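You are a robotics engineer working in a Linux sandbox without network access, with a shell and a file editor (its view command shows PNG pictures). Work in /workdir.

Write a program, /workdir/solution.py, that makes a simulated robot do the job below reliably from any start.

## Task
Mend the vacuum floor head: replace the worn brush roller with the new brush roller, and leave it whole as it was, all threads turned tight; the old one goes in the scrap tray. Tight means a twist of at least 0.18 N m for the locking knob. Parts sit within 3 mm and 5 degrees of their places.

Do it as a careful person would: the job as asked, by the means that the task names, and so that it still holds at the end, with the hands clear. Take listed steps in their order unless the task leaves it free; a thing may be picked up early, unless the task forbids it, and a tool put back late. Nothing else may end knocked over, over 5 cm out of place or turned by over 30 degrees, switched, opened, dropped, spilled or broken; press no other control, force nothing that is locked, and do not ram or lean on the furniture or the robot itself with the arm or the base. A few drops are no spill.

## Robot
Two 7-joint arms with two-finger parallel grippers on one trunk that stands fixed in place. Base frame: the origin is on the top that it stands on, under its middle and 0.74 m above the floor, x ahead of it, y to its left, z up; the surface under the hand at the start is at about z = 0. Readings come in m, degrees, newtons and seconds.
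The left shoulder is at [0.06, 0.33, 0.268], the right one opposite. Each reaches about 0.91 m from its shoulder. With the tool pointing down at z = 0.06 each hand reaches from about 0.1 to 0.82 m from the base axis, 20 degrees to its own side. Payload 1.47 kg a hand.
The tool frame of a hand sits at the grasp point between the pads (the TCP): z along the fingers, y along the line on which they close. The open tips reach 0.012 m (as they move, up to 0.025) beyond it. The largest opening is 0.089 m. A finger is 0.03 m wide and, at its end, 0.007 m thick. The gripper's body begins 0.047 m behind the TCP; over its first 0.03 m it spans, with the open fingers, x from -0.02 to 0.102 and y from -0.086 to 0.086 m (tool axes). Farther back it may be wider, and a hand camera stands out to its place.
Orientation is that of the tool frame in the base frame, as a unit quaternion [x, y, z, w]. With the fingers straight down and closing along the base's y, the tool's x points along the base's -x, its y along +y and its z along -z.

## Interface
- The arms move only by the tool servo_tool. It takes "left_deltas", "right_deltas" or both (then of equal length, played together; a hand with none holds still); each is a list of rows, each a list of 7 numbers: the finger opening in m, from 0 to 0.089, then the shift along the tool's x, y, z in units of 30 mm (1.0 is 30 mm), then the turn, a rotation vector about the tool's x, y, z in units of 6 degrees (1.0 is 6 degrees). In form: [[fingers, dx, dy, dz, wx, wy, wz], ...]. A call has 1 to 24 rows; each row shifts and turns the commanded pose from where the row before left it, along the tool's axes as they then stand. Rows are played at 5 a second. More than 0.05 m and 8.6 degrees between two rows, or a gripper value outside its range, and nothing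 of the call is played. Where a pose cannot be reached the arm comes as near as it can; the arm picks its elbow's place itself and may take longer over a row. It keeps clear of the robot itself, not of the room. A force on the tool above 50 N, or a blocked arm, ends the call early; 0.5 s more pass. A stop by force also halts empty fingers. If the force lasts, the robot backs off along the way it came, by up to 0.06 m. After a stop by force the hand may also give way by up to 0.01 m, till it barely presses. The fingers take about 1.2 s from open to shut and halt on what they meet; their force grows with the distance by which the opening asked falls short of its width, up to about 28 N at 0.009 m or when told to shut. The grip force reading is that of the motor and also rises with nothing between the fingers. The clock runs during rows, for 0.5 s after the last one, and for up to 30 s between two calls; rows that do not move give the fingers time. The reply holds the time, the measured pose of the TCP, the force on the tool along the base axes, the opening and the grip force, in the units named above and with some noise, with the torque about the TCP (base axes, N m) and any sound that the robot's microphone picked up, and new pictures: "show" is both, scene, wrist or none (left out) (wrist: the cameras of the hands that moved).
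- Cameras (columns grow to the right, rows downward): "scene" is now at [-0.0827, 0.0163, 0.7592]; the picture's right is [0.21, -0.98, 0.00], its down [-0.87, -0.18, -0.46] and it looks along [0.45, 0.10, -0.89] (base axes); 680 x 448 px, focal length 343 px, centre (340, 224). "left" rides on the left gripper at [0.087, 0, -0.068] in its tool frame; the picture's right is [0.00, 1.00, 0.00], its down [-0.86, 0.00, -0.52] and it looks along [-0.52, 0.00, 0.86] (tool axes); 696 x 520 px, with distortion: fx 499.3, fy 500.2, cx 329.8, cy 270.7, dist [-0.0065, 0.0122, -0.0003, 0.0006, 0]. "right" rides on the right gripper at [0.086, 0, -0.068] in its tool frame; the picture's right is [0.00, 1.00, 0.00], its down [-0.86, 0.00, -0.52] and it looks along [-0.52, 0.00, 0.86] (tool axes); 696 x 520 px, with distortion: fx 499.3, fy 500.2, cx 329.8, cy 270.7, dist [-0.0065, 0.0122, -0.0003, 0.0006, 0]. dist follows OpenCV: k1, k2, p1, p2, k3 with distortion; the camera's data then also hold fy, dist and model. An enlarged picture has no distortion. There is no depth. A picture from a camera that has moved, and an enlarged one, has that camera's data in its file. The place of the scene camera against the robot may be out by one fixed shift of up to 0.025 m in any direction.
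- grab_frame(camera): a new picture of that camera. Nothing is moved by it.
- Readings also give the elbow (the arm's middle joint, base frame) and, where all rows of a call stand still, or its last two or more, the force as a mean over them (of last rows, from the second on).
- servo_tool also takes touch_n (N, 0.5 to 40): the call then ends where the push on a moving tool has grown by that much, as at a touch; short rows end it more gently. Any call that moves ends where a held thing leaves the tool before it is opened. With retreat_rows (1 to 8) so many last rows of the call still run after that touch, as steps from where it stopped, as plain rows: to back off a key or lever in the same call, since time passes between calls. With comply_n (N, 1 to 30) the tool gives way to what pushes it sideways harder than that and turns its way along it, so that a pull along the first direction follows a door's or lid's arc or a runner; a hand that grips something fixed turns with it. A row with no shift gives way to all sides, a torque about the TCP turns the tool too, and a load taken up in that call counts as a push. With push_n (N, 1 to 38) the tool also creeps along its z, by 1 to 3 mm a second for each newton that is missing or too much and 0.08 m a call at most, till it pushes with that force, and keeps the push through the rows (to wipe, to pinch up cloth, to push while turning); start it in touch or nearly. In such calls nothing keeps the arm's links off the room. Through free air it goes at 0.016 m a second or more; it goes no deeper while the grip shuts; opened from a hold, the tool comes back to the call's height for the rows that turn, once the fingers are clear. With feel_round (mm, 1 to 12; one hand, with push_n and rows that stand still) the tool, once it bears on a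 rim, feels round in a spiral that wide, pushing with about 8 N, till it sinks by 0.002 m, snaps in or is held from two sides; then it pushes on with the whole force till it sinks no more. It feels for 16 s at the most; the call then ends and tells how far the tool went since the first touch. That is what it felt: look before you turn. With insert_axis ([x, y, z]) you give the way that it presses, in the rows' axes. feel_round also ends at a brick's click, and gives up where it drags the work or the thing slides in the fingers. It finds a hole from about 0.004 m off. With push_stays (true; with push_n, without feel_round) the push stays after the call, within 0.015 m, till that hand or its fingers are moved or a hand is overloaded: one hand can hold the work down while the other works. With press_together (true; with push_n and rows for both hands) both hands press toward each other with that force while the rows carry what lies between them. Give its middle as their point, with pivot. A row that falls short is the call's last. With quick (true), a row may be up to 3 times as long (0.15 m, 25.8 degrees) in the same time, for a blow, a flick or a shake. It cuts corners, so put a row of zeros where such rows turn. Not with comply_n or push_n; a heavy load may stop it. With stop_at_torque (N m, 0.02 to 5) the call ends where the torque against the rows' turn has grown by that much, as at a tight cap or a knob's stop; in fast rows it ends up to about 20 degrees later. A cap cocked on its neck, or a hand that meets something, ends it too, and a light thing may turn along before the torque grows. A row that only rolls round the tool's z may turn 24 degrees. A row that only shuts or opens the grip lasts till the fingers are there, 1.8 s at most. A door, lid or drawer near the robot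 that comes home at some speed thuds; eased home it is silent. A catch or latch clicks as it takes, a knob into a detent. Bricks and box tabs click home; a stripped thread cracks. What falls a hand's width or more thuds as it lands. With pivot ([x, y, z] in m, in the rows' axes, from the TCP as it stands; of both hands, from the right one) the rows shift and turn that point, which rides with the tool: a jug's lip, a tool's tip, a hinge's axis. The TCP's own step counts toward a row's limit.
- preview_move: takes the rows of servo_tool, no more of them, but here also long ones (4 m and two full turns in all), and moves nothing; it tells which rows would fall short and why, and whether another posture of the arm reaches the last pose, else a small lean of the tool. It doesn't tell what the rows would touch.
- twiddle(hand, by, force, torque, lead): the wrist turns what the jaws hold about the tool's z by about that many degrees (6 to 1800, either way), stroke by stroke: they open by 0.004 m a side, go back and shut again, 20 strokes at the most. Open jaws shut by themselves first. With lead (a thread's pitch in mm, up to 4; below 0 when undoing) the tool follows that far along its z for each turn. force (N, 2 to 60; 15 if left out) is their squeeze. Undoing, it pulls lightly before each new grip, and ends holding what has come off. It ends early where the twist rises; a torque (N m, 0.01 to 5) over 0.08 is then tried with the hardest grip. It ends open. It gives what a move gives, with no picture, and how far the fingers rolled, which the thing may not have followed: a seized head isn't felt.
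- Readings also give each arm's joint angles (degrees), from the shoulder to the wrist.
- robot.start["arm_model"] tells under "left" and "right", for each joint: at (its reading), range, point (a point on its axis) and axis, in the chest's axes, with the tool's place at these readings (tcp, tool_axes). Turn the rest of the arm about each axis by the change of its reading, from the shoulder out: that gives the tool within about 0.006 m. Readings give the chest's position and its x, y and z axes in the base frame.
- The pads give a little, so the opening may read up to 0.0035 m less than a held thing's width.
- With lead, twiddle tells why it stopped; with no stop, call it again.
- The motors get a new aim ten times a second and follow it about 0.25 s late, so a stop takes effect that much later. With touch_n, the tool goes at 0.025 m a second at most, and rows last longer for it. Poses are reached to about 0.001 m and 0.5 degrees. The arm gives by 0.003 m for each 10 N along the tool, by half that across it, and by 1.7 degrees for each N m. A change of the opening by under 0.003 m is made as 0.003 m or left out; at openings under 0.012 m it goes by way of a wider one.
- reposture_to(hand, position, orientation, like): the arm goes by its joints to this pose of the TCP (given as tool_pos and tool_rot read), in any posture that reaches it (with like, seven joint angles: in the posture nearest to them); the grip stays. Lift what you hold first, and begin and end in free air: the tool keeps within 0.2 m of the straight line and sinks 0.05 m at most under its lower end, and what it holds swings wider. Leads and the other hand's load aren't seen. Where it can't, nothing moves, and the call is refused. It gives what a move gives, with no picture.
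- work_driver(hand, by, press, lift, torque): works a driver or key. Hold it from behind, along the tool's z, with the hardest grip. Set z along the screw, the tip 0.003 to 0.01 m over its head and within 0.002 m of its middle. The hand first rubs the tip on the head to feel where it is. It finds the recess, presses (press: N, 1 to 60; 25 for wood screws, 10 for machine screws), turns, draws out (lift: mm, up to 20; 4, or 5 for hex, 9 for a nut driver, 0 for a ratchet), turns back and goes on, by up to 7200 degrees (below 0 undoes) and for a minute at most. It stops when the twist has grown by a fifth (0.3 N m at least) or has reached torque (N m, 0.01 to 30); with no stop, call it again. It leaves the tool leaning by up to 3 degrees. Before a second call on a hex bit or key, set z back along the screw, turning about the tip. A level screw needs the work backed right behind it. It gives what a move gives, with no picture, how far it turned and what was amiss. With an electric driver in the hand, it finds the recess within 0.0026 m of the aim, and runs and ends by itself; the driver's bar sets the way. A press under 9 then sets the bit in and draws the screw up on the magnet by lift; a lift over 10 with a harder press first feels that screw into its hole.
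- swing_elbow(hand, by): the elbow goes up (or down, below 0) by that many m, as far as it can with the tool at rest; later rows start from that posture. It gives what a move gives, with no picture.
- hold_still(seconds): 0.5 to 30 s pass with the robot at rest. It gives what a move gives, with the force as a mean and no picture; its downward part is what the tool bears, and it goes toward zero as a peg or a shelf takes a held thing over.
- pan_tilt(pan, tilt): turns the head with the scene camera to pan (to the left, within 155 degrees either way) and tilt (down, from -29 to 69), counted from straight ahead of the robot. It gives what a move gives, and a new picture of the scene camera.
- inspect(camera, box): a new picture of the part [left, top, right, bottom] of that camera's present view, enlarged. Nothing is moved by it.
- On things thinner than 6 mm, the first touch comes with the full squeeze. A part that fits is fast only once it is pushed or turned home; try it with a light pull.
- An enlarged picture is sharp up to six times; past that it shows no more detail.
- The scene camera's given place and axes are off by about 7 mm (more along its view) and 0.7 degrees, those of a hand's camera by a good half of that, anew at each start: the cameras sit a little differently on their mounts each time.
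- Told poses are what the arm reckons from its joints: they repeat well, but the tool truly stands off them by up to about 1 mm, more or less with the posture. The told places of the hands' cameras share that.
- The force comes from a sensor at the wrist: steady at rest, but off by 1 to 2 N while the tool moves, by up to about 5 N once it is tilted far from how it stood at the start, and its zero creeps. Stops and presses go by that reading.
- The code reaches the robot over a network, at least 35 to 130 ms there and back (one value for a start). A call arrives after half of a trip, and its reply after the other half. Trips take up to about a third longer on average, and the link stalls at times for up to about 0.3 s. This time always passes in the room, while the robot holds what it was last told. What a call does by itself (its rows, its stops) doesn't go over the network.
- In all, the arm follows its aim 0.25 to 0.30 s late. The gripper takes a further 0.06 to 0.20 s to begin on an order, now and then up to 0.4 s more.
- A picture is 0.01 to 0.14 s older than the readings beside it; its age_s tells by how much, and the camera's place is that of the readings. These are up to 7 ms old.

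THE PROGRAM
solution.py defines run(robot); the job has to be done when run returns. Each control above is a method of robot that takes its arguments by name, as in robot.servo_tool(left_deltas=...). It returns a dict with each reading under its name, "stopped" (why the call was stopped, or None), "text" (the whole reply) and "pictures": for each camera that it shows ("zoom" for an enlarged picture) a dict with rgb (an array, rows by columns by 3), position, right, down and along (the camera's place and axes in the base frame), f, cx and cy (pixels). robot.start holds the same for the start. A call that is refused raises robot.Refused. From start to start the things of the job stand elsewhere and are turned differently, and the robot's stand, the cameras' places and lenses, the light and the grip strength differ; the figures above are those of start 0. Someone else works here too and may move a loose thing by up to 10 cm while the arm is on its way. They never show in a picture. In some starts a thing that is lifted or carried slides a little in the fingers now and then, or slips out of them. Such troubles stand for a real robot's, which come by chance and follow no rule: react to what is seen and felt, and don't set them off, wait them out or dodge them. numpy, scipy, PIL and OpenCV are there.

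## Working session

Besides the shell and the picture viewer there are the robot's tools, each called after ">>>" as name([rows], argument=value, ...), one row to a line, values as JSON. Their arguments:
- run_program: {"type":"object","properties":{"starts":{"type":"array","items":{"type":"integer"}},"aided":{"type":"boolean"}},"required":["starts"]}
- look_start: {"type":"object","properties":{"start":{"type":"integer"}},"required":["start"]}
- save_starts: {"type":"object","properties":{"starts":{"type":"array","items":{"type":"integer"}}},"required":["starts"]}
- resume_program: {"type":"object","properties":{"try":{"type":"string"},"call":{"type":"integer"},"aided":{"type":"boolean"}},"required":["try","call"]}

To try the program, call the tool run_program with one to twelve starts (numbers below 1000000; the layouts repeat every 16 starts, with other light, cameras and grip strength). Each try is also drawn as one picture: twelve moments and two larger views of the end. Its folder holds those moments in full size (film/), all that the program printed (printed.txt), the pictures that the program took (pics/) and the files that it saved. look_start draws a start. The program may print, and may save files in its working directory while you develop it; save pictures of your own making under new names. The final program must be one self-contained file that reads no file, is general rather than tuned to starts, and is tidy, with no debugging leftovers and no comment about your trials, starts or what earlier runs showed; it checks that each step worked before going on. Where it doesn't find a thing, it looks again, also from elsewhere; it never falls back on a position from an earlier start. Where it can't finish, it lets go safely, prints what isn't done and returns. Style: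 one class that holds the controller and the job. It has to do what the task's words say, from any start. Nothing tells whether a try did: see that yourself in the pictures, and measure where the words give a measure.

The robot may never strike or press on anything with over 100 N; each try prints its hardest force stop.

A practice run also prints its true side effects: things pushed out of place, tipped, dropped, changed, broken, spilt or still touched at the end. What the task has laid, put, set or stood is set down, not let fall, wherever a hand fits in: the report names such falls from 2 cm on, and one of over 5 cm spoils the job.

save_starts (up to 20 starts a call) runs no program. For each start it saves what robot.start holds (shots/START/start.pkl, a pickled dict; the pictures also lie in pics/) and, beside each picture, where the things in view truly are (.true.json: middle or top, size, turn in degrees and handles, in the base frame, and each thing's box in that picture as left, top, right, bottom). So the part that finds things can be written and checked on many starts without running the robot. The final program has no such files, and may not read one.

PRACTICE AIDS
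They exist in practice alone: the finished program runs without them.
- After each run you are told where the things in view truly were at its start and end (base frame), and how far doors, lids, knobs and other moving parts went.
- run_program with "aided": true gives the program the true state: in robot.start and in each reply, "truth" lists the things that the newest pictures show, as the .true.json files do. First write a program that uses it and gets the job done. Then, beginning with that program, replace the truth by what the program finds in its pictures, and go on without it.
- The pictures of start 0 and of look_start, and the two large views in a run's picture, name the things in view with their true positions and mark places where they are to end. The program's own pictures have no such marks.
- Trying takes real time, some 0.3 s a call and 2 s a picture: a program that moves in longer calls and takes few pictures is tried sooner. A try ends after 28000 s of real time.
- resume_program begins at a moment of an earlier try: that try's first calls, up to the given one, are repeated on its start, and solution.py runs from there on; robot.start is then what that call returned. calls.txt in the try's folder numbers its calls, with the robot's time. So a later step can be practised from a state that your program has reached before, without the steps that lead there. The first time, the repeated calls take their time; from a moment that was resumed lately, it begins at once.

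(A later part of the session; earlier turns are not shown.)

View /workdir/pics/m0.png

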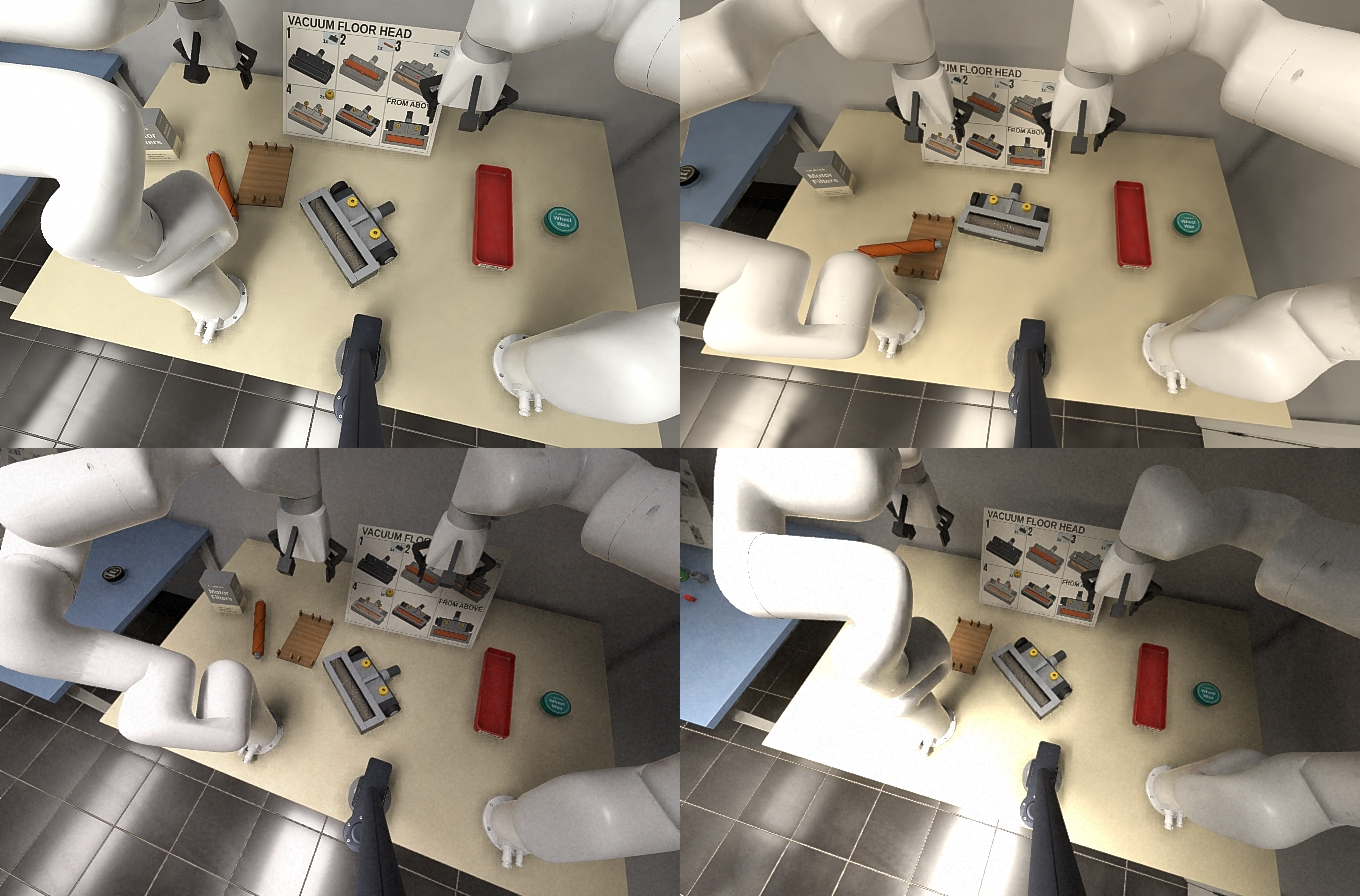

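View /workdir/pics/m1.png

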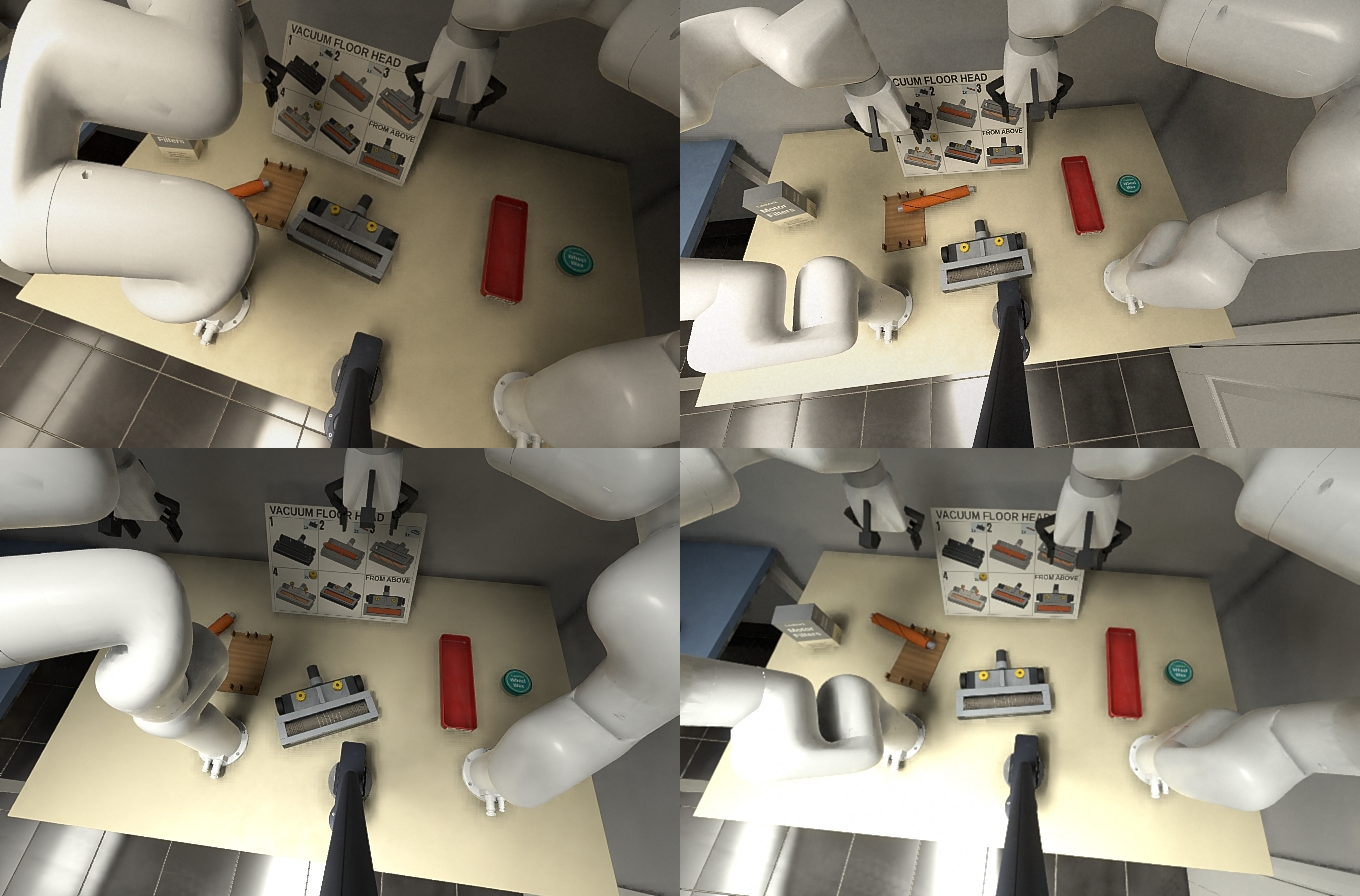

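View /workdir/pics/m2.png

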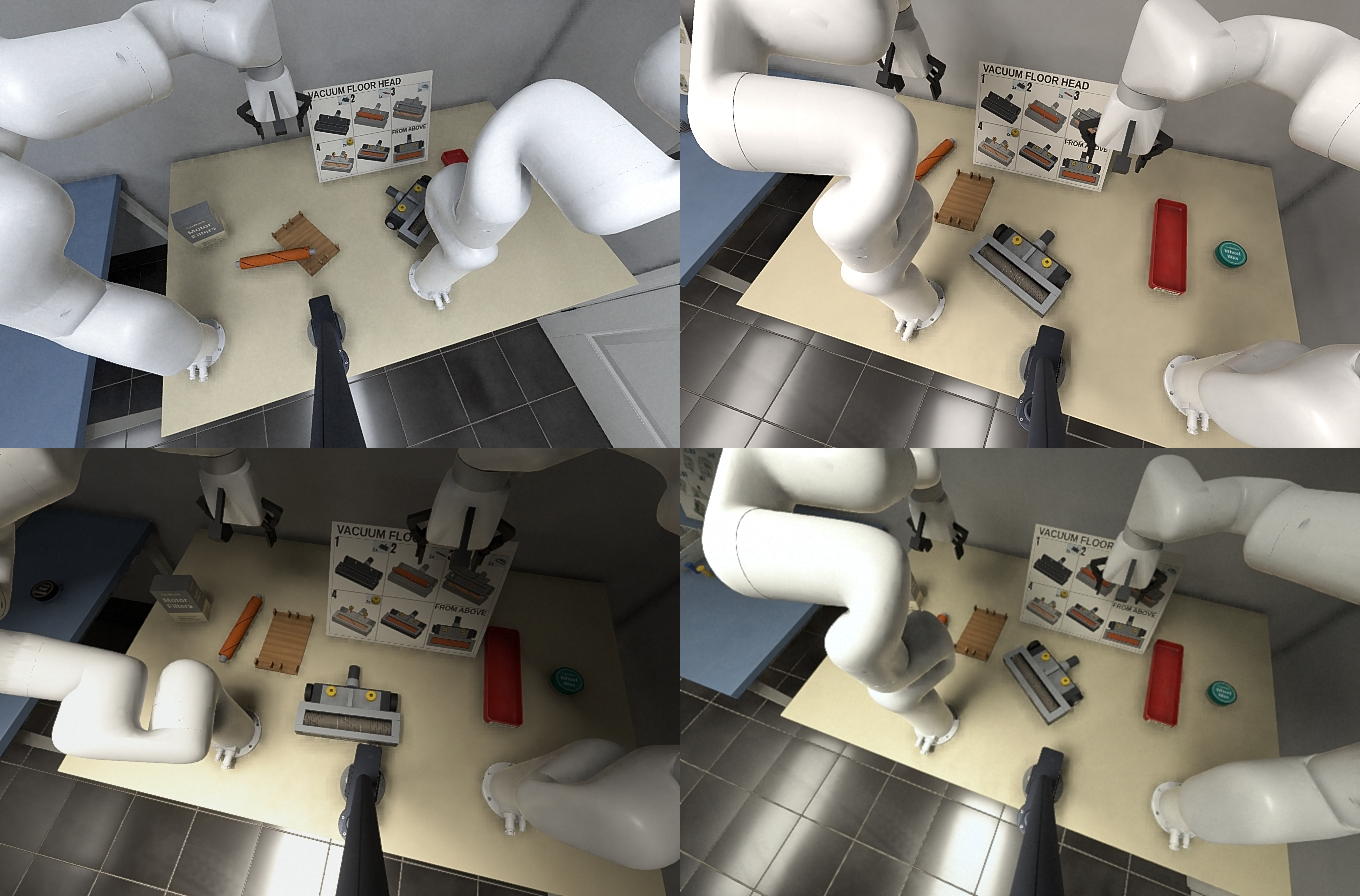

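View /workdir/pics/m3.png

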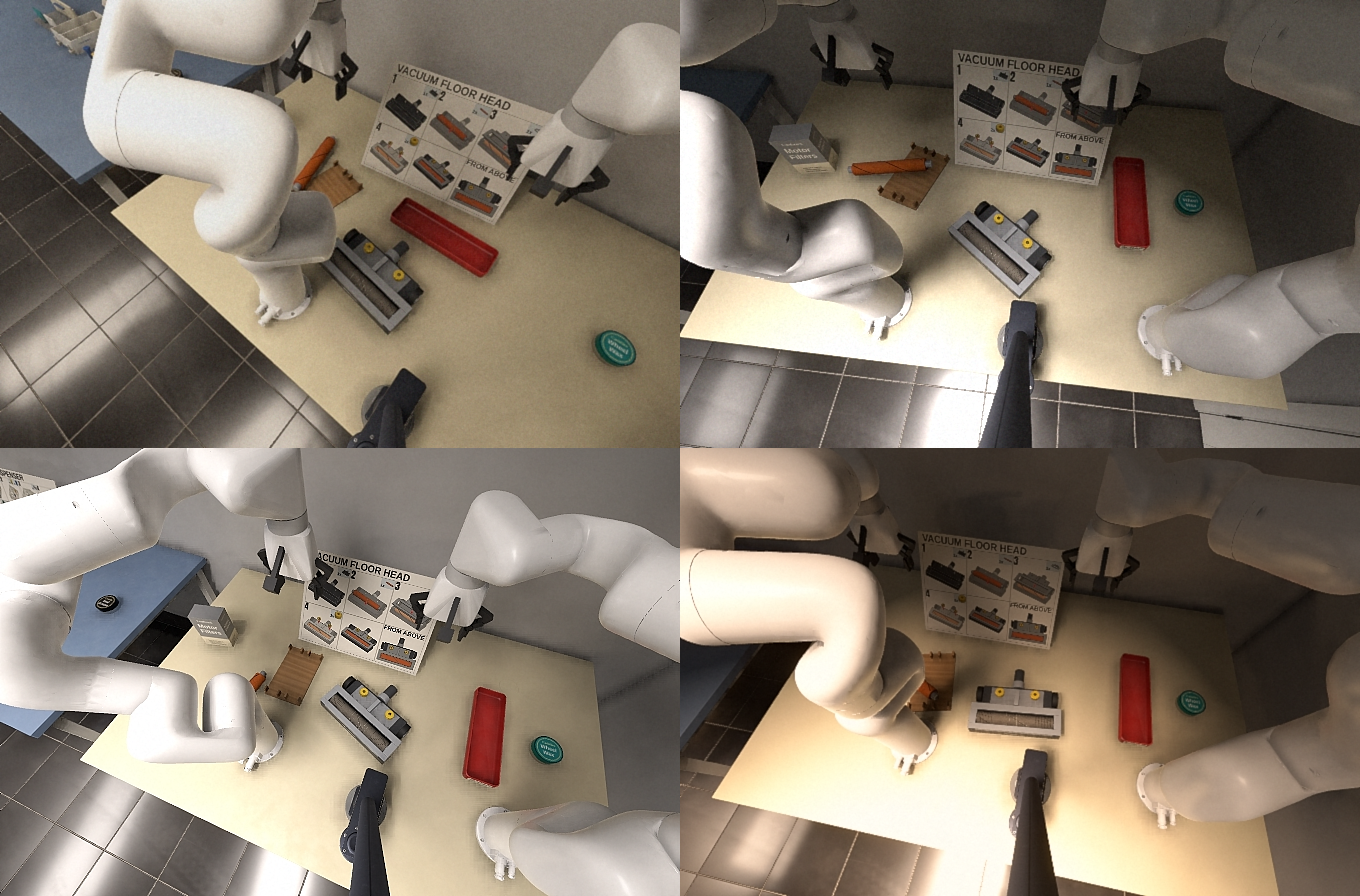

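```bash
cd /workdir; python3 -c "
import json,pickle
for s in range(16):
    T={}
    for c in ['scene','left','right']:
        for t in json.load(open(f'shots/{s}/pics/000_{c}.true.json'))['things']:
            if 'centre' in t: T[(t['name'],tuple(t['centre']))]=t
    d=pickle.load(open(f'shots/{s}/start.pkl','rb'))
    print('---',s,d['left_tool_pos'],d['right_tool_pos'],d['head pan, tilt'],d['left_joint angles'], d['right_joint angles'])
    for k in sorted(T):
        t=T[k]
        if 'wax' in t['name'] and 'lid' in t['name']: continue
        print('  ',t['name'][:18].ljust(18),t['centre'],t['size'],t['yaw'],t['tilt'])
"
```

```text
--- 0 [0.4776, 0.3906, 0.2544] [0.4523, -0.1005, 0.2602] [11.9, 62.5] [-54.3, -13.9, 42.4, 123.2, 10.1, 67.4, 163.3] [30.3, -4.0, 0.1, 116.1, -0.1, 67.9, -149.6]
   brush rest         [0.412, 0.333, 0.013] [0.122, 0.194, 0.026] -84.0 0
   leaflet            [0.655, 0.117, 0.133] [0.42, 0.193, 0.265] -90.0 0
   locking knob       [0.278, 0.016, 0.039] [0.026, 0.025, 0.014] -137.0 0
   locking knob       [0.352, 0.084, 0.039] [0.026, 0.025, 0.014] -137.0 0
   motor filters box  [0.43, 0.64, 0.07] [0.1, 0.055, 0.14] -78.0 0
   new brush roller   [0.344, 0.428, 0.018] [0.24, 0.036, 0.036] -146.0 0
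   scrap tray         [0.4, -0.26, 0.015] [0.085, 0.28, 0.03] -90.0 0
   sole plate         [0.284, 0.083, 0.037] [0.25, 0.128, 0.018] -137.0 0
   vacuum floor head  [0.306, 0.059, 0.024] [0.25, 0.195, 0.048] -137.0 0
   wheel wax tin      [0.41, -0.42, 0.013] [0.072, 0.072, 0.025] -90.0 0
   worn brush roller  [0.264, 0.105, 0.026] [0.24, 0.036, 0.036] -137.0 3
--- 1 [0.3936, 0.2431, 0.3145] [0.3887, -0.0438, 0.3262] [6.7, 60.2] [81.4, -44.7, -46.3, 125.7, -30.8, 88.8, -134.5] [36.7, -8.4, 3.9, 109.9, 0.6, 78.6, -139.7]
   brush rest         [0.266, 0.317, 0.013] [0.122, 0.194, 0.026] -91.0 0
   leaflet            [0.66, 0.199, 0.133] [0.42, 0.193, 0.265] -91.0 0
   locking knob       [0.401, 0.046, 0.039] [0.026, 0.025, 0.014] -99.0 0
   locking knob       [0.416, 0.145, 0.039] [0.026, 0.025, 0.014] -99.0 0
   new brush roller   [0.239, 0.385, 0.024] [0.24, 0.036, 0.036] 102.0 3
   scrap tray         [0.4, -0.26, 0.015] [0.085, 0.28, 0.03] -90.0 0
   sole plate         [0.363, 0.102, 0.037] [0.25, 0.128, 0.018] -99.0 0
   vacuum floor head  [0.396, 0.097, 0.024] [0.25, 0.195, 0.048] -99.0 0
   worn brush roller  [0.334, 0.107, 0.026] [0.24, 0.036, 0.036] -99.0 3
--- 2 [0.3693, 0.2789, 0.3223] [0.4624, -0.0099, 0.3003] [20.0, 61.2] [63.7, -44.2, -36.8, 129.5, -24.7, 88.7, -143.9] [25.7, 7.1, 13.7, 96.8, -1.7, 76.4, -140.3]
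   brush rest         [0.39, 0.335, 0.013] [0.122, 0.194, 0.026] -90.0 0
   leaflet            [0.61, 0.039, 0.133] [0.42, 0.193, 0.265] -86.0 0
   locking knob       [0.276, 0.045, 0.039] [0.026, 0.025, 0.014] -133.0 0
   locking knob       [0.345, 0.118, 0.039] [0.026, 0.025, 0.014] -133.0 0
   motor filters box  [0.43, 0.64, 0.07] [0.1, 0.055, 0.14] -78.0 0
   new brush roller   [0.37, 0.495, 0.018] [0.24, 0.036, 0.036] -154.0 0
   scrap tray         [0.4, -0.26, 0.015] [0.085, 0.28, 0.03] -90.0 0
   sole plate         [0.277, 0.113, 0.037] [0.25, 0.128, 0.018] -133.0 0
   vacuum floor head  [0.301, 0.09, 0.024] [0.25, 0.195, 0.048] -133.0 0
   worn brush roller  [0.255, 0.133, 0.026] [0.24, 0.036, 0.036] -133.0 3
--- 3 [0.4689, 0.4367, 0.2994] [0.3872, -0.0598, 0.2775] [15.6, 62.4] [-64.3, -15.8, 44.0, 116.5, 11.3, 75.3, 155.7] [35.6, -10.3, 3.6, 119.8, 0.7, 70.5, -141.0]
   brush rest         [0.34, 0.335, 0.013] [0.122, 0.194, 0.026] -90.0 0
   leaflet            [0.622, 0.147, 0.133] [0.42, 0.193, 0.265] -90.0 0
   locking knob       [0.287, 0.031, 0.039] [0.026, 0.025, 0.014] -128.0 0
   locking knob       [0.349, 0.11, 0.039] [0.026, 0.025, 0.014] -128.0 0
   motor filters box  [0.38, 0.64, 0.07] [0.1, 0.055, 0.14] -78.0 0
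   scrap tray         [0.35, -0.26, 0.015] [0.085, 0.28, 0.03] -90.0 0
   sole plate         [0.282, 0.099, 0.037] [0.25, 0.128, 0.018] -128.0 0
   vacuum floor head  [0.308, 0.078, 0.024] [0.25, 0.195, 0.048] -128.0 0
   wheel wax tin      [0.36, -0.42, 0.013] [0.072, 0.072, 0.025] -90.0 0
   worn brush roller  [0.258, 0.117, 0.026] [0.24, 0.036, 0.036] -128.0 3
--- 4 [0.4008, 0.353, 0.3059] [0.4625, -0.0178, 0.3154] [17.8, 60.2] [-56.9, -37.5, 39.5, 128.5, 23.0, 82.8, 153.3] [28.4, 5.8, 10.0, 95.7, -1.1, 78.3, -141.5]
   brush rest         [0.373, 0.338, 0.013] [0.122, 0.194, 0.026] -89.0 0
   leaflet            [0.632, 0.208, 0.133] [0.42, 0.193, 0.265] -100.0 0
   locking knob       [0.336, 0.062, 0.039] [0.026, 0.025, 0.014] -100.0 0
   locking knob       [0.353, 0.16, 0.039] [0.026, 0.025, 0.014] -100.0 0
   motor filters box  [0.43, 0.64, 0.07] [0.1, 0.055, 0.14] -78.0 0
   new brush roller   [0.311, 0.447, 0.022] [0.24, 0.036, 0.036] 131.0 3
   scrap tray         [0.4, -0.26, 0.015] [0.085, 0.28, 0.03] -90.0 0
   sole plate         [0.299, 0.119, 0.037] [0.25, 0.128, 0.018] -100.0 0
   vacuum floor head  [0.332, 0.113, 0.024] [0.25, 0.195, 0.048] -100.0 0
   worn brush roller  [0.27, 0.124, 0.026] [0.24, 0.036, 0.036] -100.0 3
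--- 5 [0.4048, 0.2233, 0.2716] [0.3823, -0.0863, 0.3381] [-6.6, 65.0] [81.3, -39.8, -50.2, 130.2, -29.6, 79.3, -135.3] [45.9, -14.7, -7.6, 114.0, -2.0, 80.5, -141.1]
   brush rest         [0.325, 0.306, 0.013] [0.122, 0.194, 0.026] -85.0 0
   leaflet            [0.579, 0.104, 0.133] [0.42, 0.193, 0.265] -92.0 0
   locking knob       [0.197, 0.115, 0.039] [0.026, 0.025, 0.014] -86.0 0
   locking knob       [0.205, 0.016, 0.039] [0.026, 0.025, 0.014] -86.0 0
   new brush roller   [0.381, 0.202, 0.022] [0.24, 0.036, 0.036] 103.0 2
   scrap tray         [0.35, -0.26, 0.015] [0.085, 0.28, 0.03] -90.0 0
   sole plate         [0.155, 0.062, 0.037] [0.25, 0.128, 0.018] -86.0 0
   vacuum floor head  [0.189, 0.065, 0.024] [0.25, 0.195, 0.048] -86.0 0
   worn brush roller  [0.126, 0.06, 0.026] [0.24, 0.036, 0.036] -86.0 3
--- 6 [0.4247, 0.4801, 0.3199] [0.4626, 0.0208, 0.3504] [7.2, 63.1] [-70.7, -22.7, 39.9, 118.3, 14.6, 79.7, 144.4] [33.1, 11.9, 9.4, 82.3, -1.9, 86.1, -137.6]
   brush rest         [0.29, 0.335, 0.013] [0.122, 0.194, 0.026] -90.0 0
   leaflet            [0.574, 0.087, 0.133] [0.42, 0.193, 0.265] -89.0 0
   locking knob       [0.191, 0.15, 0.039] [0.026, 0.025, 0.014] -66.0 0
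   locking knob       [0.232, 0.059, 0.039] [0.026, 0.025, 0.014] -66.0 0
   motor filters box  [0.33, 0.64, 0.07] [0.1, 0.055, 0.14] -78.0 0
   new brush roller   [0.341, 0.471, 0.018] [0.24, 0.036, 0.036] 148.0 0
   sole plate         [0.17, 0.085, 0.037] [0.25, 0.128, 0.018] -66.0 0
   vacuum floor head  [0.2, 0.099, 0.024] [0.25, 0.195, 0.048] -66.0 0
   worn brush roller  [0.143, 0.073, 0.026] [0.24, 0.036, 0.036] -66.0 3
--- 7 [0.4604, 0.3429, 0.2812] [0.3864, -0.0675, 0.3429] [5.1, 64.6] [65.2, -29.8, -55.2, 122.5, -24.8, 76.9, -160.1] [38.2, -11.7, 0.6, 110.5, 0.1, 81.1, -141.2]
   brush rest         [0.296, 0.337, 0.013] [0.122, 0.194, 0.026] -101.0 0
   leaflet            [0.56, 0.085, 0.133] [0.42, 0.193, 0.265] -87.0 0
   locking knob       [0.238, 0.131, 0.039] [0.026, 0.025, 0.014] -81.0 0
   locking knob       [0.255, 0.032, 0.039] [0.026, 0.025, 0.014] -81.0 0
   motor filters box  [0.33, 0.64, 0.07] [0.1, 0.055, 0.14] -78.0 0
   new brush roller   [0.371, 0.403, 0.023] [0.24, 0.036, 0.036] -113.0 3
   scrap tray         [0.3, -0.26, 0.015] [0.085, 0.28, 0.03] -90.0 0
   sole plate         [0.201, 0.074, 0.037] [0.25, 0.128, 0.018] -81.0 0
   vacuum floor head  [0.234, 0.079, 0.024] [0.25, 0.195, 0.048] -81.0 0
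   worn brush roller  [0.172, 0.069, 0.026] [0.24, 0.036, 0.036] -81.0 3
--- 8 [0.4628, -0.0078, 0.2995] [0.0684, -0.7303, 0.3439] [-15.7, 61.1] [27.9, 9.4, 13.3, 93.9, -2.2, 76.9, -138.4] [-86.9, -15.1, -1.7, 113.6, -0.5, 81.5, 91.6]
   brush rest         [0.275, 0.002, 0.013] [0.122, 0.194, 0.026] -60.0 0
   leaflet            [0.585, -0.307, 0.133] [0.42, 0.193, 0.265] -91.0 0
   locking knob       [0.294, -0.327, 0.039] [0.026, 0.025, 0.014] -55.0 0
   locking knob       [0.352, -0.409, 0.039] [0.026, 0.025, 0.014] -55.0 0
   motor filters box  [0.38, 0.29, 0.07] [0.1, 0.055, 0.14] -78.0 0
   new brush roller   [0.241, 0.099, 0.022] [0.24, 0.036, 0.036] 84.0 3
   sole plate         [0.285, -0.394, 0.037] [0.25, 0.128, 0.018] -55.0 0
   vacuum floor head  [0.313, -0.375, 0.024] [0.25, 0.195, 0.048] -55.0 0
   wheel wax tin      [0.36, -0.77, 0.013] [0.072, 0.072, 0.025] -90.0 0
   worn brush roller  [0.261, -0.411, 0.026] [0.24, 0.036, 0.036] -55.0 3
--- 9 [0.4803, 0.4442, 0.3019] [0.3898, -0.0385, 0.298] [16.1, 60.4] [-82.8, -18.5, 59.1, 113.5, 16.2, 76.8, 151.1] [36.4, -7.6, 4.8, 113.7, 0.6, 73.8, -139.1]
   brush rest         [0.39, 0.335, 0.013] [0.122, 0.194, 0.026] -90.0 0
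   leaflet            [0.628, 0.155, 0.133] [0.42, 0.193, 0.265] -90.0 0
   locking knob       [0.241, 0.048, 0.039] [0.026, 0.025, 0.014] -114.0 0
   locking knob       [0.282, 0.14, 0.039] [0.026, 0.025, 0.014] -114.0 0
   motor filters box  [0.43, 0.64, 0.07] [0.1, 0.055, 0.14] -78.0 0
   new brush roller   [0.486, 0.497, 0.018] [0.24, 0.036, 0.036] -17.0 0
   scrap tray         [0.4, -0.26, 0.015] [0.085, 0.28, 0.03] -90.0 0
   sole plate         [0.219, 0.113, 0.037] [0.25, 0.128, 0.018] -114.0 0
   vacuum floor head  [0.25, 0.099, 0.024] [0.25, 0.195, 0.048] -114.0 0
   worn brush roller  [0.192, 0.125, 0.026] [0.24, 0.036, 0.036] -114.0 3
--- 10 [0.4097, 0.3286, 0.3047] [0.3837, -0.0744, 0.3407] [12.5, 63.6] [74.2, -49.6, -50.2, 125.9, -35.8, 90.9, -144.4] [40.7, -12.9, -2.0, 112.0, -0.6, 80.9, -141.3]
   brush rest         [0.34, 0.285, 0.013] [0.122, 0.194, 0.026] -90.0 0
   leaflet            [0.484, -0.032, 0.133] [0.42, 0.193, 0.265] -89.0 0
   locking knob       [0.202, 0.117, 0.039] [0.026, 0.025, 0.014] -86.0 0
   locking knob       [0.209, 0.017, 0.039] [0.026, 0.025, 0.014] -86.0 0
   motor filters box  [0.38, 0.59, 0.07] [0.1, 0.055, 0.14] -78.0 0
   new brush roller   [0.355, 0.421, 0.018] [0.24, 0.036, 0.036] 173.0 0
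   scrap tray         [0.35, -0.31, 0.015] [0.085, 0.28, 0.03] -90.0 0
   sole plate         [0.16, 0.063, 0.037] [0.25, 0.128, 0.018] -86.0 0
   vacuum floor head  [0.193, 0.066, 0.024] [0.25, 0.195, 0.048] -86.0 0
   worn brush roller  [0.13, 0.061, 0.026] [0.24, 0.036, 0.036] -86.0 3
--- 11 [0.4637, 0.4422, 0.2509] [0.4602, -0.0406, 0.2508] [19.4, 62.2] [-65.1, -15.3, 45.5, 124.1, 11.8, 67.2, 154.6] [23.5, 3.9, 12.8, 108.6, -0.9, 67.6, -143.6]
   brush rest         [0.39, 0.335, 0.013] [0.122, 0.194, 0.026] -90.0 0
   leaflet            [0.577, 0.02, 0.133] [0.42, 0.193, 0.265] -90.0 0
   locking knob       [0.288, 0.02, 0.039] [0.026, 0.025, 0.014] -128.0 0
   locking knob       [0.35, 0.098, 0.039] [0.026, 0.025, 0.014] -128.0 0
   motor filters box  [0.43, 0.64, 0.07] [0.1, 0.055, 0.14] -78.0 0
   new brush roller   [0.296, 0.47, 0.018] [0.24, 0.036, 0.036] 5.0 0
   scrap tray         [0.4, -0.26, 0.015] [0.085, 0.28, 0.03] -90.0 0
   sole plate         [0.283, 0.087, 0.037] [0.25, 0.128, 0.018] -128.0 0
   vacuum floor head  [0.309, 0.067, 0.024] [0.25, 0.195, 0.048] -128.0 0
   worn brush roller  [0.26, 0.106, 0.026] [0.24, 0.036, 0.036] -128.0 3
--- 12 [0.4009, 0.4814, 0.3197] [0.4626, 0.0091, 0.2774] [37.8, 57.5] [-45.1, -21.8, 17.5, 122.3, 6.5, 78.6, 149.8] [30.1, 9.6, 10.9, 97.3, -1.9, 73.3, -138.6]
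   brush rest         [0.358, 0.456, 0.013] [0.122, 0.194, 0.026] -104.0 0
   leaflet            [0.627, 0.239, 0.133] [0.42, 0.193, 0.265] -83.0 0
   locking knob       [0.252, 0.139, 0.039] [0.026, 0.025, 0.014] -99.0 0
   locking knob       [0.268, 0.238, 0.039] [0.026, 0.025, 0.014] -99.0 0
   motor filters box  [0.43, 0.74, 0.07] [0.1, 0.055, 0.14] -78.0 0
   new brush roller   [0.416, 0.541, 0.021] [0.24, 0.036, 0.036] -167.0 4
   scrap tray         [0.43, 0.115, 0.015] [0.085, 0.28, 0.03] 180.0 0
   sole plate         [0.215, 0.196, 0.037] [0.25, 0.128, 0.018] -99.0 0
   vacuum floor head  [0.248, 0.191, 0.024] [0.25, 0.195, 0.048] -99.0 0
   wheel wax tin      [0.41, -0.32, 0.013] [0.072, 0.072, 0.025] -90.0 0
   worn brush roller  [0.185, 0.201, 0.026] [0.24, 0.036, 0.036] -99.0 3
--- 13 [0.4848, 0.4008, 0.2767] [0.4477, -0.1167, 0.2694] [6.7, 64.0] [-25.0, -9.2, 14.5, 118.4, 2.4, 70.6, 168.3] [37.0, -6.6, -7.8, 117.3, -1.0, 69.3, -150.5]
   brush rest         [0.422, 0.351, 0.013] [0.122, 0.194, 0.026] -107.0 0
   leaflet            [0.557, 0.028, 0.133] [0.42, 0.193, 0.265] -94.0 0
   locking knob       [0.232, 0.007, 0.039] [0.026, 0.025, 0.014] -127.0 0
   locking knob       [0.292, 0.087, 0.039] [0.026, 0.025, 0.014] -127.0 0
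   motor filters box  [0.43, 0.64, 0.07] [0.1, 0.055, 0.14] -78.0 0
   new brush roller   [0.432, 0.421, 0.024] [0.24, 0.036, 0.036] -81.0 3
   scrap tray         [0.4, -0.26, 0.015] [0.085, 0.28, 0.03] -90.0 0
   sole plate         [0.225, 0.075, 0.037] [0.25, 0.128, 0.018] -127.0 0
   vacuum floor head  [0.252, 0.055, 0.024] [0.25, 0.195, 0.048] -127.0 0
   wheel wax tin      [0.41, -0.42, 0.013] [0.072, 0.072, 0.025] -90.0 0
   worn brush roller  [0.201, 0.092, 0.026] [0.24, 0.036, 0.036] -127.0 3
--- 14 [0.351, 0.3018, 0.3304] [0.3899, -0.0325, 0.2822] [20.6, 60.2] [56.0, -46.8, -32.5, 131.0, -23.1, 90.8, -148.0] [38.6, -6.6, 3.3, 115.2, 0.4, 71.2, -138.4]
   brush rest         [0.29, 0.335, 0.013] [0.122, 0.194, 0.026] -90.0 0
   leaflet            [0.519, 0.176, 0.133] [0.42, 0.193, 0.265] -90.0 0
   locking knob       [0.248, 0.01, 0.039] [0.026, 0.025, 0.014] -115.0 0
   locking knob       [0.289, 0.101, 0.039] [0.026, 0.025, 0.014] -115.0 0
   motor filters box  [0.33, 0.64, 0.07] [0.1, 0.055, 0.14] -78.0 0
   new brush roller   [0.137, 0.444, 0.018] [0.24, 0.036, 0.036] -9.0 0
   scrap tray         [0.3, -0.26, 0.015] [0.085, 0.28, 0.03] -90.0 0
   sole plate         [0.227, 0.075, 0.037] [0.25, 0.128, 0.018] -115.0 0
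   vacuum floor head  [0.257, 0.061, 0.024] [0.25, 0.195, 0.048] -115.0 0
   worn brush roller  [0.2, 0.087, 0.026] [0.24, 0.036, 0.036] -115.0 3
--- 15 [0.451, 0.4552, 0.2563] [0.4581, -0.0669, 0.2752] [10.5, 61.4] [-70.0, -18.6, 46.9, 124.8, 14.5, 68.8, 150.0] [28.1, -0.1, 5.3, 109.2, 0.0, 70.9, -146.5]
   brush rest         [0.245, 0.34, 0.013] [0.122, 0.194, 0.026] -78.0 0
   leaflet            [0.519, 0.218, 0.133] [0.42, 0.193, 0.265] -90.0 0
   locking knob       [0.23, 0.127, 0.039] [0.026, 0.025, 0.014] -84.0 0
   locking knob       [0.24, 0.028, 0.039] [0.026, 0.025, 0.014] -84.0 0
   new brush roller   [0.239, 0.408, 0.024] [0.24, 0.036, 0.036] -117.0 4
   scrap tray         [0.3, -0.26, 0.015] [0.085, 0.28, 0.03] -90.0 0
   sole plate         [0.189, 0.073, 0.037] [0.25, 0.128, 0.018] -84.0 0
   vacuum floor head  [0.222, 0.076, 0.024] [0.25, 0.195, 0.048] -84.0 0
   worn brush roller  [0.16, 0.07, 0.026] [0.24, 0.036, 0.036] -84.0 3
```

```bash
mkdir -p /workdir/dev; cd /workdir; cat > dev/base.py <<'EOF'
import numpy as np, cv2, pickle, time
from scipy.spatial.transform import Rotation as Rot

def down(yaw, lean=0.0):
    """tool pointing down; yaw = heading of the camera's view (tool -x)"""
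    return Rot.from_euler('z', yaw, degrees=True).as_matrix() @ Rot.from_euler('y', -lean, degrees=True).as_matrix() @ np.diag([-1., 1., -1.])

class Ctl:
    def __init__(s, robot):
        s.r = robot; s.last = robot.start; s.gap = {h: robot.start[h+'_finger_gap'] for h in ('left','right')}
        s.n=0
    def pose(s, h):
        return np.array(s.last[h+'_tool_pos']), Rot.from_quat(s.last[h+'_tool_rot']).as_matrix()
    def rows(s, h, p1, R1, gap=None, step=0.04, turn=8.0, start=None):
        p0, R0 = start or s.pose(h)
        if gap is None: gap = s.gap[h]
        rv = Rot.from_matrix(R0.T @ R1).as_rotvec()
        n = max(1, int(np.ceil(max(np.linalg.norm(p1-p0)/step, np.degrees(np.linalg.norm(rv))/turn))))
        out=[]; R=R0
        for i in range(n):
            d = R.T @ (p1-p0)/n
            out.append([gap, *(d/0.03), *(np.degrees(rv)/n/6)])
            R = R @ Rot.from_rotvec(rv/n).as_matrix()
        return [[float(x) for x in r] for r in out]
    def servo(s, h, rows, **kw):
        for i in range(0, len(rows), 24):
            s.last = s.r.servo_tool(**{h+'_deltas': rows[i:i+24]}, **kw)
            s.gap[h] = rows[-1][0]
            if s.last['stopped']: print('STOP', s.last['stopped']); break
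        return s.last
    def move(s, h, p, R=None, gap=None, step=0.04, turn=8.0, **kw):
        if R is None: R = s.pose(h)[1]
        r = s.servo(h, s.rows(h, np.array(p,float), R, gap, step, turn), **kw)
        q,Q = s.pose(h)
        print('move', h, np.round(p,4), 'err', np.round((q-p)*1000,1), round(np.degrees(Rot.from_matrix(Q.T@R).magnitude()),2), 'F', r[h+'_contact_force'], 'gap', r[h+'_finger_gap'], r[h+'_joint angles'])
        return r
    def grip(s,h,gap):
        r = s.servo(h, [[gap,0,0,0,0,0,0]])
        print('grip', gap, r[h+'_finger_gap'], r[h+'_grasp_force'], r[h+'_contact_force'])
        return r
    def look(s, h, target, yaw, dist, lean=0):
        R = down(yaw, lean)
        cam = np.array([0.087,0,-0.068]); al=np.array([-0.52,0,0.856])
        p = np.array(target) - R@(cam+al*dist)
        return s.move(h, p, R, show='wrist')
    def thing(s, name, rep=None):
        rep = rep or s.r.start
        return [t for t in rep['truth'] if t['name']==name and 'centre' in t]
EOF
cat > dev/e1.py <<'EOF'
def run(robot):
    c=Ctl(robot)
    print(type(robot.start['truth']), str(robot.start['truth'])[:600])
    robot.inspect(camera='scene', box=[275,5,470,160])
    H=np.array([0.306,0.059,0.03])
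    c.look('right', [0.6,0.05,0.13], 0, 0.33, lean=25)
    c.move('right',[0.35,-0.05,0.25],down(0))
    c.look('right', H, 0, 0.30, lean=-30)
    c.look('right', H, 43, 0.25, lean=-15)
    c.look('right', H, 43, 0.22, lean=15)
    c.look('right', H, 133, 0.25, lean=0)
    c.look('right', H, 43, 0.3, lean=0)
    c.look('right', [0.4,-0.26,0], 0, 0.35, lean=-15)
    c.look('left', [0.36,0.4,0.02], 0, 0.3, lean=-15)
    c.look('left', [0.344,0.428,0.02], -56, 0.22, lean=0)
EOF
cat dev/base.py dev/e1.py > solution.py
```

```text
(no output)
```

>>> run_program(starts=[0], aided=true)

```text
start 0: the program ran to its end; ended at 20 s after 11 calls; force stops 0; side effects: none; picture: runs/003_start0/film.png
truly, at the start (base frame, m): vacuum floor head middle [0.306, 0.059, 0.024], turned -137.0 degrees; new brush roller middle [0.344, 0.428, 0.018], turned -146.0 degrees; sole plate middle [0.284, 0.083, 0.037], turned -137.0 degrees; locking knob middle [0.352, 0.084, 0.039], turned -137.0 degrees; locking knob middle [0.278, 0.016, 0.039], turned -137.0 degrees; worn brush roller middle [0.264, 0.105, 0.026], turned -137.0 degrees; scrap tray top [0.4, -0.26, 0.004], turned -90.0 degrees; brush rest middle [0.412, 0.333, 0.013], turned -84.0 degrees; scrap tray middle [0.4, -0.26, 0.015], turned -90.0 degrees; motor filters box middle [0.43, 0.64, 0.07], turned -78.0 degrees; leaflet middle [0.655, 0.117, 0.133], turned -90.0 degrees; wheel wax tin lid middle [0.41, -0.42, 0.027], turned -90.0 degrees; wheel wax tin middle [0.41, -0.42, 0.013], turned -90.0 degrees
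truly, at the end (base frame, m): vacuum floor head middle [0.306, 0.059, 0.024], turned -137.0 degrees; new brush roller middle [0.344, 0.428, 0.018], turned -146.0 degrees; sole plate middle [0.284, 0.083, 0.037], turned -137.0 degrees; locking knob middle [0.352, 0.084, 0.039], turned -137.0 degrees; locking knob middle [0.278, 0.016, 0.039], turned -137.0 degrees; worn brush roller middle [0.264, 0.105, 0.026], turned -137.0 degrees; scrap tray top [0.4, -0.26, 0.004], turned -90.0 degrees; brush rest middle [0.412, 0.333, 0.013], turned -84.0 degrees; motor filters box middle [0.43, 0.64, 0.07], turned -78.0 degrees; scrap tray middle [0.4, -0.26, 0.015], turned -90.0 degrees; wheel wax tin lid middle [0.41, -0.42, 0.027], turned -90.0 degrees; wheel wax tin middle [0.41, -0.42, 0.013], turned -90.0 degrees
<class 'list'> [{'name': 'vacuum floor head', 'centre': [0.306, 0.059, 0.024], 'size': [0.25, 0.195, 0.048], 'yaw': -137.0, 'tilt': 0, 'foot_top_z': [0.0, 0.049]}, {'name': 'new brush roller', 'centre': [0.344, 0.428, 0.018], 'size': [0.24, 0.036, 0.036], 'yaw': -146.0, 'tilt': 0, 'foot_top_z': [0.0, 0.036]}, {'name': 'sole plate', 'centre': [0.284, 0.083, 0.037], 'size': [0.25, 0.128, 0.018], 'yaw': -137.0, 'tilt': 0, 'foot_top_z': [0.028, 0.046]}, {'name': 'locking knob', 'centre': [0.352, 0.084, 0.039], 'size': [0.026, 0.025, 0.014], 'yaw': -137.0, 'tilt': 0, 'foot_top_z': [0.032, 0.046]}, {'name': 'locki
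move right [0.4327 0.05   0.2886] err [0.  0.5 0.9] 0.29 F [-0.3, -0.2, 0.7] gap 0.0887 [38.6, -1.1, 13.8, 114.2, -24.4, 53.5, -115.3]
move right [ 0.35 -0.05  0.25] err [-0.6  0.2 -0.3] 0.58 F [-0.2, -0.3, -0.1] gap 0.0887 [37.0, -13.7, 6.3, 127.6, 2.2, 66.0, -137.7]
move right [0.3406 0.059  0.228 ] err [ 0.8 -0.6 -0.9] 0.58 F [-0.8, -0.3, 0.3] gap 0.0887 [37.5, 19.0, 7.7, 93.4, 17.8, 89.7, -138.2]
move right [0.3033 0.0564 0.1822] err [-1.2  0.6  0.2] 0.28 F [-0.5, 0.1, 0.1] gap 0.0887 [42.4, 11.7, 14.9, 108.7, 0.9, 74.4, -165.9]
move right [0.2639 0.0197 0.1391] err [0.8 0.2 0.3] 0.22 F [-0.5, -0.3, 0.2] gap 0.0887 [43.7, -13.5, 17.9, 151.4, -1.0, 27.2, -160.5]
move right [0.3353 0.0276 0.176 ] err [-23.9  -3.5 -13.7] 30.29 F [-0.1, -0.1, 0.0] gap 0.0887 [165.6, -108.3, -59.4, 128.0, -90.1, 120.7, -175.5]
move right [0.2555 0.0119 0.2188] err [0.7 0.9 0.8] 0.23 F [0.1, -0.3, -0.2] gap 0.0887 [162.4, -83.5, -61.0, 125.9, -66.9, 108.8, -109.1]
move right [ 0.3682 -0.26    0.2483] err [ 0.1  0.4 -0.1] 0.5 F [-0.1, 0.0, 0.1] gap 0.0887 [121.5, -93.3, -52.6, 122.1, -53.1, 127.7, -101.7]
move left [0.3422 0.4    0.2202] err [-0.2 -0.4 -0.2] 0.24 F [0.0, 0.2, 0.4] gap 0.0887 [-51.3, -27.9, 34.8, 138.3, 10.4, 79.5, 155.1]
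move left [0.3287 0.4507 0.1403] err [0.2 0.5 0.6] 0.26 F [0.0, 0.0, 0.4] gap 0.0887 [-39.6, -29.2, 15.9, 158.6, 9.7, 50.0, 92.0]
```

```bash
cd /workdir; ls runs/003_start0 runs/003_start0/pics; cat runs/003_start0/calls.txt | cut -c1-200
cat > dev/mont.py <<'EOF'
import sys
from PIL import Image
out=sys.argv[1]; cols=int(sys.argv[2]); sc=float(sys.argv[3]); fs=sys.argv[4:]
ims=[Image.open(f).convert('RGB') for f in fs]
ims=[i.resize((int(i.width*sc),int(i.height*sc)),Image.LANCZOS) for i in ims]
w=max(i.width for i in ims); h=max(i.height for i in ims)
W=Image.new('RGB',(w*cols,h*((len(ims)+cols-1)//cols)))
for k,i in enumerate(ims): W.paste(i,((k%cols)*w,(k//cols)*h))
W.save(out)
EOF
```

```text
runs/003_start0:
calls.txt
film
film.png
pics
printed.txt
solution.py

runs/003_start0/pics:
000_left.json
000_left.png
000_right.json
000_right.png
000_scene.json
000_scene.png
001_zoom.json
001_zoom.png
002_right.json
002_right.png
004_right.json
004_right.png
005_right.json
005_right.png
007_right.json
007_right.png
008_right.json
008_right.png
009_right.json
009_right.png
011_right.json
011_right.png
012_left.json
012_left.png
013_left.json
013_left.png
1 0.1 s inspect
2 1.6 s servo_tool
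3 3.1 s servo_tool
4 4.6 s servo_tool
5 6.5 s servo_tool
6 8.0 s servo_tool
7 11.0 s servo_tool
8 13.3 s servo_tool
9 16.4 s servo_tool
10 17.9 s servo_tool
11 20.2 s servo_tool
```

```bash
cd /workdir/runs/003_start0/pics; python3 /workdir/dev/mont.py /workdir/pics/a.png 2 1 001_zoom.png 002_right.png 004_right.png 005_right.png;  python3 /workdir/dev/mont.py /workdir/pics/b.png 2 1 007_right.png 008_right.png 009_right.png 011_right.png 012_left.png 013_left.png
```

```text
(no output)
```

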